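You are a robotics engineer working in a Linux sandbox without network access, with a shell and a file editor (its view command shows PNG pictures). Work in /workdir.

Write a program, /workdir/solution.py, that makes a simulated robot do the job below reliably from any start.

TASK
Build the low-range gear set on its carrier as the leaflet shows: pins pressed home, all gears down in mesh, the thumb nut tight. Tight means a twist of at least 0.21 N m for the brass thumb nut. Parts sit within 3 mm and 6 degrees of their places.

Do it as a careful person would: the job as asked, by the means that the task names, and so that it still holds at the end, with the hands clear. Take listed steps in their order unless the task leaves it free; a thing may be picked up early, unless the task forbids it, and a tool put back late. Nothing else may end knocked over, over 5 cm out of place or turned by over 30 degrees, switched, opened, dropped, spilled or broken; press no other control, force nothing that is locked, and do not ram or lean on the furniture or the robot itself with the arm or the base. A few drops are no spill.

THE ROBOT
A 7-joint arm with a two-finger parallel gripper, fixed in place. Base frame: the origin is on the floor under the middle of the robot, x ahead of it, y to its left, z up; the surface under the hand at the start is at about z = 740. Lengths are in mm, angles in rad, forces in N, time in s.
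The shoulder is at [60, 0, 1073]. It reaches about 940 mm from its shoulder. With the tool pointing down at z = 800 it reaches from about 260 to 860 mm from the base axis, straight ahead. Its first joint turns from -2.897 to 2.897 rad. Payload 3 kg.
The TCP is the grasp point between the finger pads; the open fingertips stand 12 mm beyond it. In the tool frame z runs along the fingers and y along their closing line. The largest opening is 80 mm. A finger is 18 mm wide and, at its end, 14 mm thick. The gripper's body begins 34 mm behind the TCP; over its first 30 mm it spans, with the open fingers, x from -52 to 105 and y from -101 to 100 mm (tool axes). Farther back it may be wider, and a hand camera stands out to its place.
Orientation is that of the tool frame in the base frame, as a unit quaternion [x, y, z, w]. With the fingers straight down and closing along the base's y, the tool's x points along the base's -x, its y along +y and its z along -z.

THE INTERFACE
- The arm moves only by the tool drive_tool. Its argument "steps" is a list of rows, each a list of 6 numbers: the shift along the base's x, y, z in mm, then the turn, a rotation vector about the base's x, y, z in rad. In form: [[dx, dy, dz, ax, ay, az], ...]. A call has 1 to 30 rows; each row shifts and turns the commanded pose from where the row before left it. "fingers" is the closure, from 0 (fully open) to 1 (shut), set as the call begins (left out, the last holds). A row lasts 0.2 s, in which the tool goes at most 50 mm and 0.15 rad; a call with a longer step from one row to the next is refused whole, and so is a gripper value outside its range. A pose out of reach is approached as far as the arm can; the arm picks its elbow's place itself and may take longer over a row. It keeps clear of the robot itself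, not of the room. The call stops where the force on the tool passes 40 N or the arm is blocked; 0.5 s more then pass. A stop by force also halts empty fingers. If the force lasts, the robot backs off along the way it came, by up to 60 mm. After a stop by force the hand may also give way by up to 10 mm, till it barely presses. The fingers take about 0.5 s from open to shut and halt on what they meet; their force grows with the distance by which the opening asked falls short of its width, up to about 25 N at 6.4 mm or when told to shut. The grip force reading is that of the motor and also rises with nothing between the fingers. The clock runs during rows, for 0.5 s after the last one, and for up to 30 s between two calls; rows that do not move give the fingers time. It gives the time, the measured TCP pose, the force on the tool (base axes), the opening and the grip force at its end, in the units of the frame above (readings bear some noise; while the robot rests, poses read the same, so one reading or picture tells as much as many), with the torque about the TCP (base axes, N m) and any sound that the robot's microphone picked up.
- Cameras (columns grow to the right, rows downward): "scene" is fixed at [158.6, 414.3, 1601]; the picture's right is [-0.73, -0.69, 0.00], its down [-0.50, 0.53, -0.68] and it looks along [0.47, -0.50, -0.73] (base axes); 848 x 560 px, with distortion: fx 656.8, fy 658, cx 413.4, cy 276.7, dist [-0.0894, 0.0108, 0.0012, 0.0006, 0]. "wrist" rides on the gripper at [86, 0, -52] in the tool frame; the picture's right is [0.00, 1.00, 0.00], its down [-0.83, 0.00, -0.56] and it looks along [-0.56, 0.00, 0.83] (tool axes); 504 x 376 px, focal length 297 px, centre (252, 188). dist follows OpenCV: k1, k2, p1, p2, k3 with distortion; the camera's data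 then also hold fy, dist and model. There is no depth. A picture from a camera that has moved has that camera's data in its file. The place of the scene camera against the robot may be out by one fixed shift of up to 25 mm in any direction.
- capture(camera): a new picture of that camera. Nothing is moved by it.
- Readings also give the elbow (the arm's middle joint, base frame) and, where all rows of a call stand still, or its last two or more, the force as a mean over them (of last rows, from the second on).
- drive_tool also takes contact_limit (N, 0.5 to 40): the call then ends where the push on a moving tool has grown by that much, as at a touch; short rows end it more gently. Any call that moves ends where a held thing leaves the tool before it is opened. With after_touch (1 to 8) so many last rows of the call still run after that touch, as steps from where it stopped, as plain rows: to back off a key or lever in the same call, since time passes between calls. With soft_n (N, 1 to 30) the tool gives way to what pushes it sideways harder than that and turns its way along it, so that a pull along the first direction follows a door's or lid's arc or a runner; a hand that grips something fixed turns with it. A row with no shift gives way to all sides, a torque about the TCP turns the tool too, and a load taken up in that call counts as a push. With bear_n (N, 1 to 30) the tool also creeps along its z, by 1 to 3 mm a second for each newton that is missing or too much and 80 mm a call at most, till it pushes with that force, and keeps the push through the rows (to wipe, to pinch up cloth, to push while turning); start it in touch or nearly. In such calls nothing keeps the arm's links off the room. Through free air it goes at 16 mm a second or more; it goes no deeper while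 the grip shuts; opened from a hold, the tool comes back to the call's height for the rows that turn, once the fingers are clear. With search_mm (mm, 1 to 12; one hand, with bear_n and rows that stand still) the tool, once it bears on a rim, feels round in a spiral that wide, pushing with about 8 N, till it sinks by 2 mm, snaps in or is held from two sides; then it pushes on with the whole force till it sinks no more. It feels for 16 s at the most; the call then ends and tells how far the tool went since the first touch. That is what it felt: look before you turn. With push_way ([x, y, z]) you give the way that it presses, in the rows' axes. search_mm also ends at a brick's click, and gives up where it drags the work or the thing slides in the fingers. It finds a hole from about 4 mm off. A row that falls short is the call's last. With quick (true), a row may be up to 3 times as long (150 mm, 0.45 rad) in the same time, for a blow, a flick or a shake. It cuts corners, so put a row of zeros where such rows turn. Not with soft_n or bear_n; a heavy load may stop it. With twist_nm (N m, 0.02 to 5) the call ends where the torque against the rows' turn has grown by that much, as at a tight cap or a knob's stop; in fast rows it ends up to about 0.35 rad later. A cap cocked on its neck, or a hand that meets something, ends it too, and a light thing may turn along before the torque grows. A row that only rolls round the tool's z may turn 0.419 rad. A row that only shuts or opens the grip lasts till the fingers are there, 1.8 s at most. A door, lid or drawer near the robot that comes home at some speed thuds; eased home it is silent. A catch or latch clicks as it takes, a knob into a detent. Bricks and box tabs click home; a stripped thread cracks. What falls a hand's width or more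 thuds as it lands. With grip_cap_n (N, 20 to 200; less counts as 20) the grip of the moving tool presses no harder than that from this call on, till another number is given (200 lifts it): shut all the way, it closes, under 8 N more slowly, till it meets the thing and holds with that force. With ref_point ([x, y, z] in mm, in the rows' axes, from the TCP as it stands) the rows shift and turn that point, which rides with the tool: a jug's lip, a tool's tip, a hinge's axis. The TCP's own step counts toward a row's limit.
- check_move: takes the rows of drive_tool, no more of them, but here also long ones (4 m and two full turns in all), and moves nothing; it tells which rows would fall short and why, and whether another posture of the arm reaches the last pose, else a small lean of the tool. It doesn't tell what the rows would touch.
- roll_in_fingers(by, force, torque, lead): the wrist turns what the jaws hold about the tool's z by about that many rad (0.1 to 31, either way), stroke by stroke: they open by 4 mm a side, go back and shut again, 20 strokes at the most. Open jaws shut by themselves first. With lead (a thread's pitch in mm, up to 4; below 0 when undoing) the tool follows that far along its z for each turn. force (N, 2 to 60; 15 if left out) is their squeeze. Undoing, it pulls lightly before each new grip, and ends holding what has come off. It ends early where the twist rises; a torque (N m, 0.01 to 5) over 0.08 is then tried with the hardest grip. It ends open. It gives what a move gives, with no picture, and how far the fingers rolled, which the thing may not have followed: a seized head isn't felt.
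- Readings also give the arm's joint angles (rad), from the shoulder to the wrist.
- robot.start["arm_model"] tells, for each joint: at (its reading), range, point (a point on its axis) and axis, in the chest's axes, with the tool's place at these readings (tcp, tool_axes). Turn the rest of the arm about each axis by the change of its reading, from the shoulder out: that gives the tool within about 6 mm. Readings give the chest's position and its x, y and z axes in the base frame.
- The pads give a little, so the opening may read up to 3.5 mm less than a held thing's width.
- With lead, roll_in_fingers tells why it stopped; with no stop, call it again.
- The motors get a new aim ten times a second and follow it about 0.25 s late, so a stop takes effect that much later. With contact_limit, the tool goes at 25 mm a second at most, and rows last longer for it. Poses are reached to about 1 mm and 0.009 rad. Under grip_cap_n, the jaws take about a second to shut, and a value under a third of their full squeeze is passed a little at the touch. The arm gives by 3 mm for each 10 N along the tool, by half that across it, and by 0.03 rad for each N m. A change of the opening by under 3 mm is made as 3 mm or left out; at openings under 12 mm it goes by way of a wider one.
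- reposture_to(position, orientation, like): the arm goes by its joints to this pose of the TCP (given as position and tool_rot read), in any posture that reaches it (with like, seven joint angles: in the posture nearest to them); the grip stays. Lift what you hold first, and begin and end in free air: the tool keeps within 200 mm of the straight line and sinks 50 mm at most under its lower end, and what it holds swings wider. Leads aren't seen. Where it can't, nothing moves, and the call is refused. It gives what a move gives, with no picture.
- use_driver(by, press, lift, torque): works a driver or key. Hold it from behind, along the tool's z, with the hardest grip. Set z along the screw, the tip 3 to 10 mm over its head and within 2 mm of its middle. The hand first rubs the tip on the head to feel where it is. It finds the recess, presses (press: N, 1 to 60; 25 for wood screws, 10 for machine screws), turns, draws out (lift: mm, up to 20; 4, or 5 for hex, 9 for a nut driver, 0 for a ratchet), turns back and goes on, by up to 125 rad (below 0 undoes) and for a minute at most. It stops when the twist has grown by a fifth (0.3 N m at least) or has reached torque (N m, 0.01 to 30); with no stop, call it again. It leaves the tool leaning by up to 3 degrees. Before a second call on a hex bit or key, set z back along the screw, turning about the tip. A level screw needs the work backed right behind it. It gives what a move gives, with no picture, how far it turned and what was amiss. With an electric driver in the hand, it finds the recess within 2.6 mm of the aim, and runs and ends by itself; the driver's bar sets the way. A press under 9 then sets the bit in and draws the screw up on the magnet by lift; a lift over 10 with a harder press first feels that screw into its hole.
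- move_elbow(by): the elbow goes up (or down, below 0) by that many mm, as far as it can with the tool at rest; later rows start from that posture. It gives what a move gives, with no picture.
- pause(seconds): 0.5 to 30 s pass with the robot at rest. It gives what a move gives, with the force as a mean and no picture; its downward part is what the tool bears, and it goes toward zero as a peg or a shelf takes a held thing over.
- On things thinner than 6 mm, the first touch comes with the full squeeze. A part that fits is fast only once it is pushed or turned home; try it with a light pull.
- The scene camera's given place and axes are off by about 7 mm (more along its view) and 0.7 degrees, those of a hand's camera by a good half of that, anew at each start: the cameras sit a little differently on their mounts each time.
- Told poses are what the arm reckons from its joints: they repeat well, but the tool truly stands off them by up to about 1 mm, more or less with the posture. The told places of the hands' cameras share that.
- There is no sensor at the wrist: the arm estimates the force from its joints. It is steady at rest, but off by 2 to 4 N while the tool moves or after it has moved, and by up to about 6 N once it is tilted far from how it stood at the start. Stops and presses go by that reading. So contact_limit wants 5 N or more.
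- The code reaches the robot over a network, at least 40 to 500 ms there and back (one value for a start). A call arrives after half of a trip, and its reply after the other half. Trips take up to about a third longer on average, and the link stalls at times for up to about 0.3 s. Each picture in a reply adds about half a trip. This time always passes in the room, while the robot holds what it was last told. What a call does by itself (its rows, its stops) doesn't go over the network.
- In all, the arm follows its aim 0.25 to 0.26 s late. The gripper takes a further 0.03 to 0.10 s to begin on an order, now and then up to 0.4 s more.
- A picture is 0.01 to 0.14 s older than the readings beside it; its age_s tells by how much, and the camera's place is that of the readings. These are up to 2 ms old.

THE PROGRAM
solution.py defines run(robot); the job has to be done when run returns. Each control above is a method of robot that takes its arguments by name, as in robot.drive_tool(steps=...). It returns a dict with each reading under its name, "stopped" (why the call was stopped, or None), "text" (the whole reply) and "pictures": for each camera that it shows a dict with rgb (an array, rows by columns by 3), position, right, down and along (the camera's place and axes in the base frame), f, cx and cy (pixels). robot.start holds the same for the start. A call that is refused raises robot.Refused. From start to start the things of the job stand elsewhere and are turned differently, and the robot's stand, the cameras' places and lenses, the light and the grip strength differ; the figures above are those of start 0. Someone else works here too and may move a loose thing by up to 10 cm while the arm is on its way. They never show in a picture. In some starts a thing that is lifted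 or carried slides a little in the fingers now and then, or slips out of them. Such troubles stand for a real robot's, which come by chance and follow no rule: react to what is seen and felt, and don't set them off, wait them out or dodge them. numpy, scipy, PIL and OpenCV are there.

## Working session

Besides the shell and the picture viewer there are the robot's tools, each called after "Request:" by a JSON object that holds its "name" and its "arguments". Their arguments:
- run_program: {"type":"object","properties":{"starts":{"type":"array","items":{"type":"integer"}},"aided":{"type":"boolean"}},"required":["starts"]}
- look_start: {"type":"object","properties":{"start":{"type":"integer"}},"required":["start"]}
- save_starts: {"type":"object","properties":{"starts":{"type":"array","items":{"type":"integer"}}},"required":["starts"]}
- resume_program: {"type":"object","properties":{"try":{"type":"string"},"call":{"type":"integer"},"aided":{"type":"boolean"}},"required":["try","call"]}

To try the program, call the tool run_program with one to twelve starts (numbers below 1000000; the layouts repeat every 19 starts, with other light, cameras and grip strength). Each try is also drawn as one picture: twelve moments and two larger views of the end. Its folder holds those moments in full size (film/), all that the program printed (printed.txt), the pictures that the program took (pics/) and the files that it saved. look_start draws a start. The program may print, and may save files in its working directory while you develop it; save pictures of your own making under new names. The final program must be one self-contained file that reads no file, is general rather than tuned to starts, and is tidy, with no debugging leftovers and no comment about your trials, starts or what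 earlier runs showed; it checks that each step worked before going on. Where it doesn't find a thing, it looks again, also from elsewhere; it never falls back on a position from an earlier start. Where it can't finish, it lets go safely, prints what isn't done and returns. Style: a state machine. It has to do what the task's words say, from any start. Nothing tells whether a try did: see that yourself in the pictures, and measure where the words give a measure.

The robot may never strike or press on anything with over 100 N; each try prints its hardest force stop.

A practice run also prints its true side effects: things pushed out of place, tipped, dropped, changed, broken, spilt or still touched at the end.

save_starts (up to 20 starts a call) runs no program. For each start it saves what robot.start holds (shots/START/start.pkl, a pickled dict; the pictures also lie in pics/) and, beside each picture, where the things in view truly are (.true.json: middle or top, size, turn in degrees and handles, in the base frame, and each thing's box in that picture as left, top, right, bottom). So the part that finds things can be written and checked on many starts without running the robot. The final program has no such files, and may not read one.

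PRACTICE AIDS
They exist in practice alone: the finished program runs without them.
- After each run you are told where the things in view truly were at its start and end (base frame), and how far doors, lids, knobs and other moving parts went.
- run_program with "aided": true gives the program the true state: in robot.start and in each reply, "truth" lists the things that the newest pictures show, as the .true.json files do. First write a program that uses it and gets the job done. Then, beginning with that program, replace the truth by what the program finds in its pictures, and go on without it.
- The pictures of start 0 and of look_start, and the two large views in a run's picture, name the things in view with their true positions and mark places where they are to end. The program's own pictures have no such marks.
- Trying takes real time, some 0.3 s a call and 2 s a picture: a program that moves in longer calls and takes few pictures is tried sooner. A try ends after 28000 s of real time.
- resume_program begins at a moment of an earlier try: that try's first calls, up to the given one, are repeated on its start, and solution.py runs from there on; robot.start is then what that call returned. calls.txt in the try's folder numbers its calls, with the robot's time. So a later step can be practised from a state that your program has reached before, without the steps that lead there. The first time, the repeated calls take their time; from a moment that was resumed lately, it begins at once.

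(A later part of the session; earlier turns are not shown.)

View /workdir/runs/062_start60/film.png

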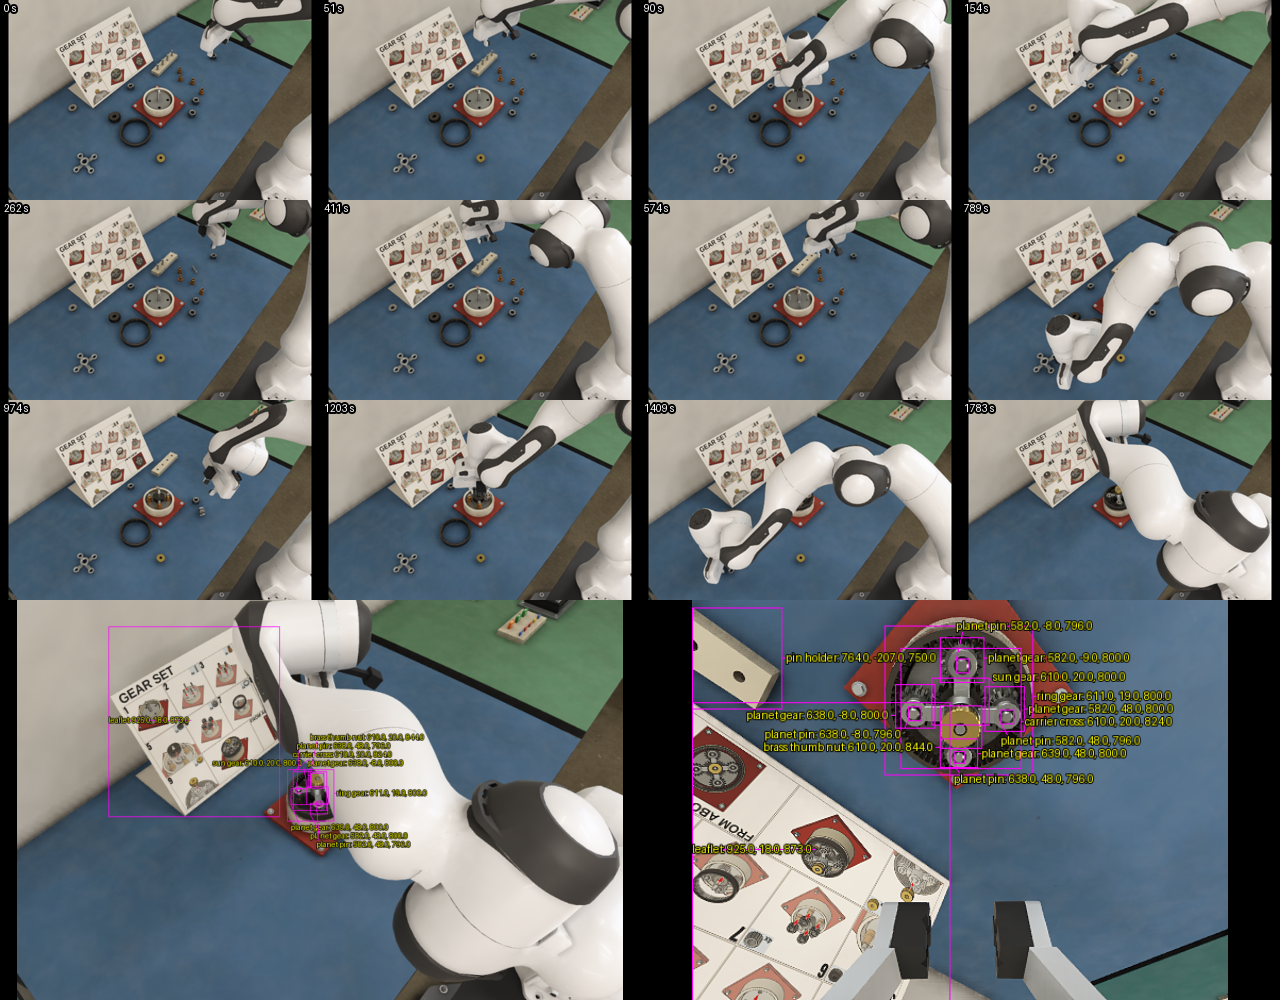

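View /workdir/runs/061_start55/film.png

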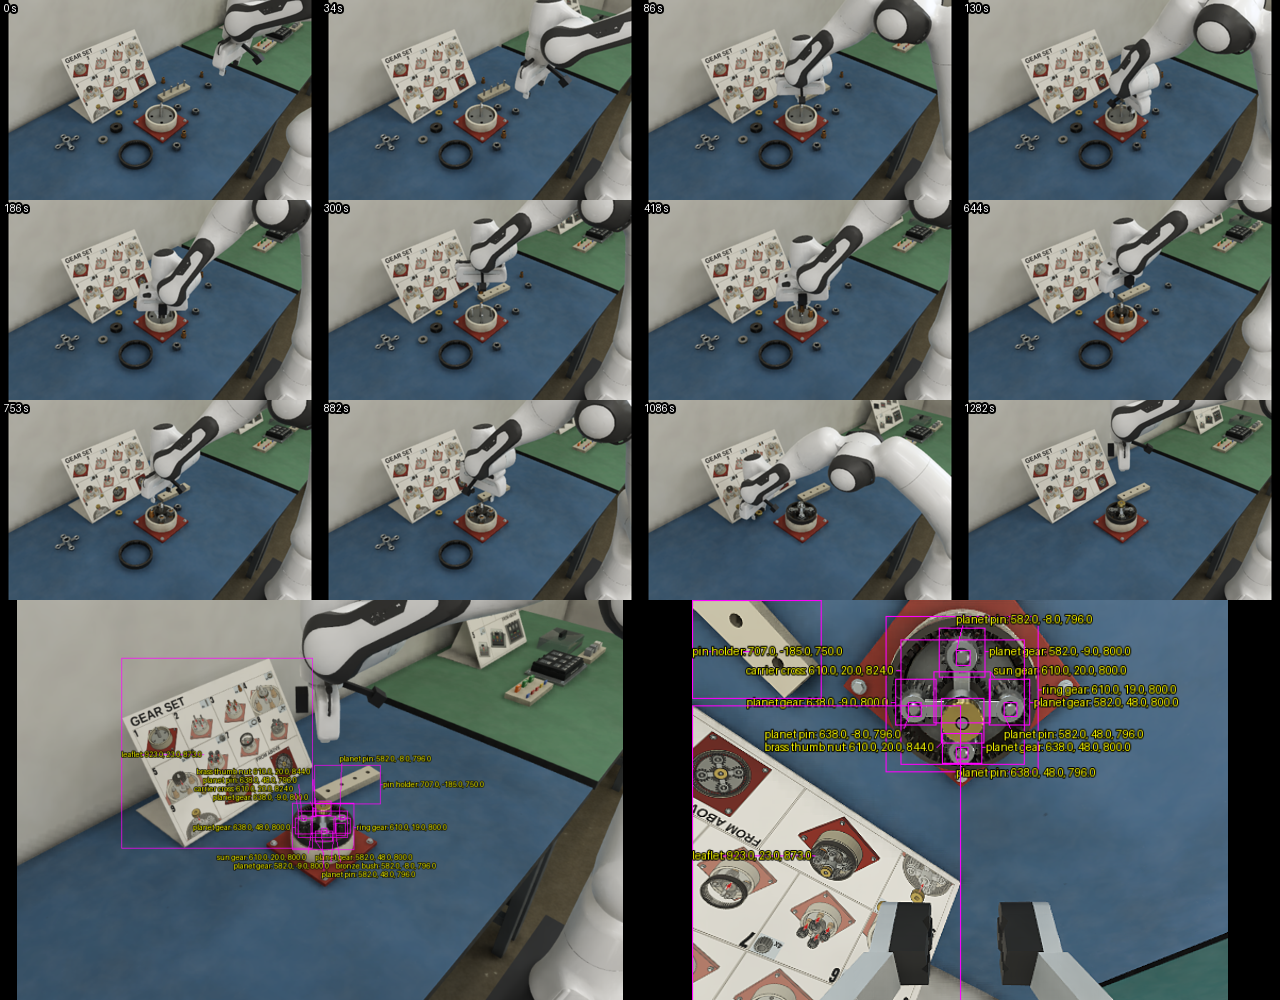

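```bash
cd /workdir && for d in runs/061_* runs/062_*; do cmp -s $d/solution.py solution.py && echo "$d same $(wc -l < $d/calls.txt)"; done; head -30 runs/061_start54/calls.txt | cut -c1-220
```

```text
runs/061_start52 same 592
runs/061_start53 same 664
runs/061_start54 same 650
runs/061_start55 same 665
runs/061_start56 same 735
runs/062_start57 same 658
runs/062_start58 same 666
runs/062_start59 same 621
runs/062_start60 same 814
runs/062_start61 same 593
1 2.1 s drive_tool
2 2.5 s capture
3 6.1 s drive_tool
4 6.5 s capture
5 10.0 s drive_tool
6 10.3 s capture
7 13.8 s drive_tool
8 14.2 s capture
9 17.7 s drive_tool
10 18.1 s capture
11 20.3 s drive_tool
12 20.8 s capture
13 24.2 s drive_tool
14 24.6 s capture
15 28.1 s drive_tool
16 28.5 s capture
17 32.0 s drive_tool
18 32.4 s capture
19 34.5 s drive_tool
20 37.8 s drive_tool
21 38.2 s capture
22 40.9 s drive_tool
23 41.2 s capture
24 44.0 s drive_tool
25 44.3 s capture
26 47.2 s drive_tool
27 47.5 s capture
28 50.4 s drive_tool
29 50.7 s capture
30 53.6 s drive_tool
```

```bash
cd /workdir && ls runs/062_start60/film && python - <<'E'
from PIL import Image
import glob
f=sorted(glob.glob('runs/062_start60/film/*'))
ims=[Image.open(x).convert('RGB') for x in f[:12]]
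print([i.size for i in ims])
out=Image.new('RGB',(4*400,2*400))
for k,i in enumerate([1,3,4,5,6,7,8,9]):
    w,h=ims[i].size
    c=ims[i].crop((int(w*.38),int(h*.2),int(w*.38)+int(h*.52),int(h*.72))).resize((400,400),Image.LANCZOS)
    out.paste(c,((k%4)*400,(k//4)*400))
out.save('/tmp/s60_zoom.png')
E
```

```text
00_0s.png
01_51s.png
02_90s.png
03_154s.png
04_262s.png
05_411s.png
06_574s.png
07_789s.png
08_974s.png
09_1203s.png
10_1409s.png
11_1783s.png
[(640, 400), (640, 400), (640, 400), (640, 400), (640, 400), (640, 400), (640, 400), (640, 400), (640, 400), (640, 400), (640, 400), (640, 400)]
```

View /tmp/s60_zoom.png

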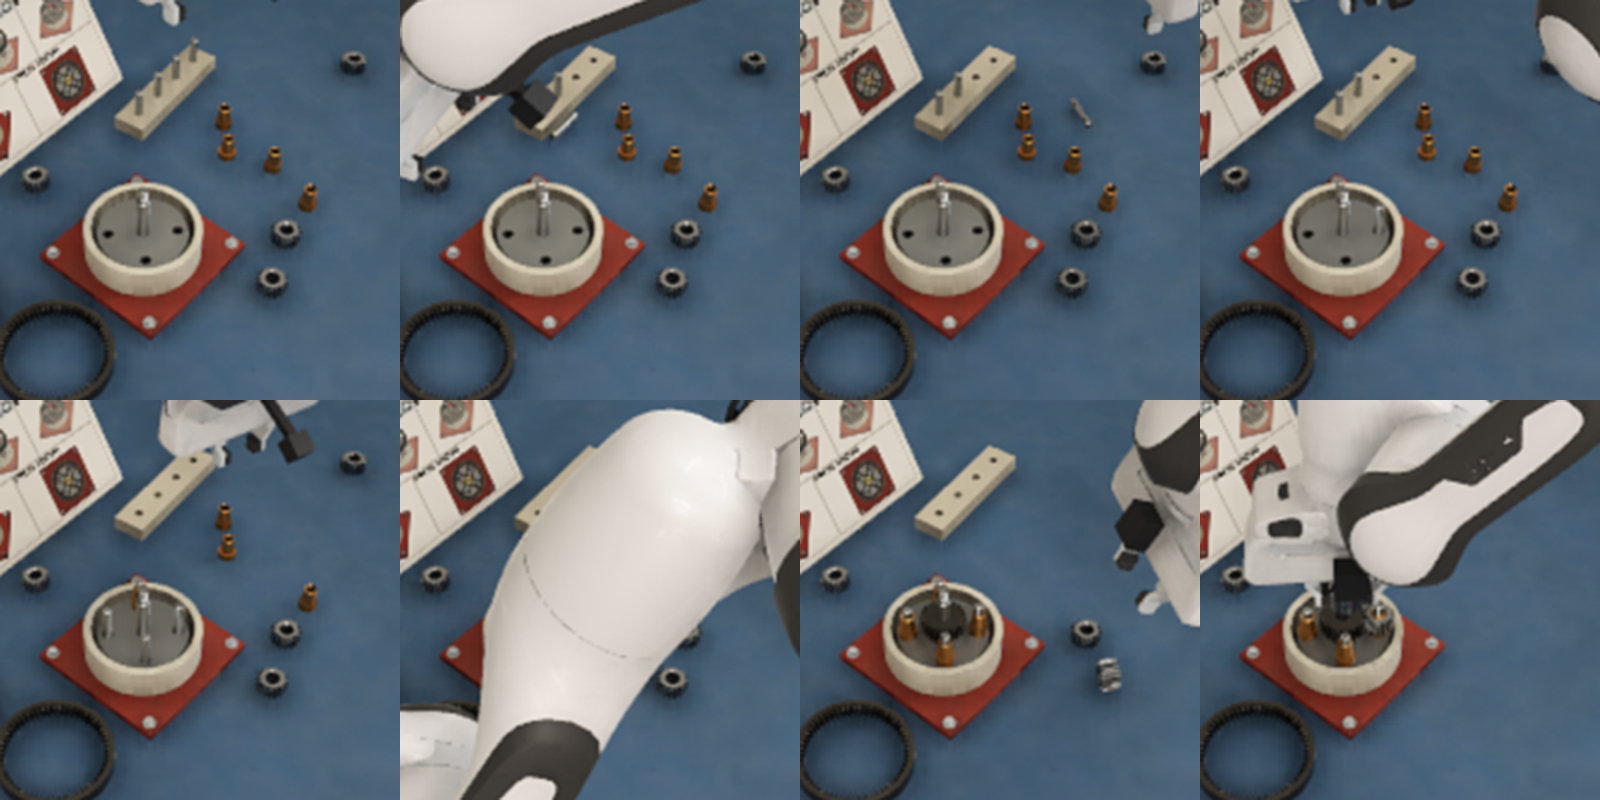

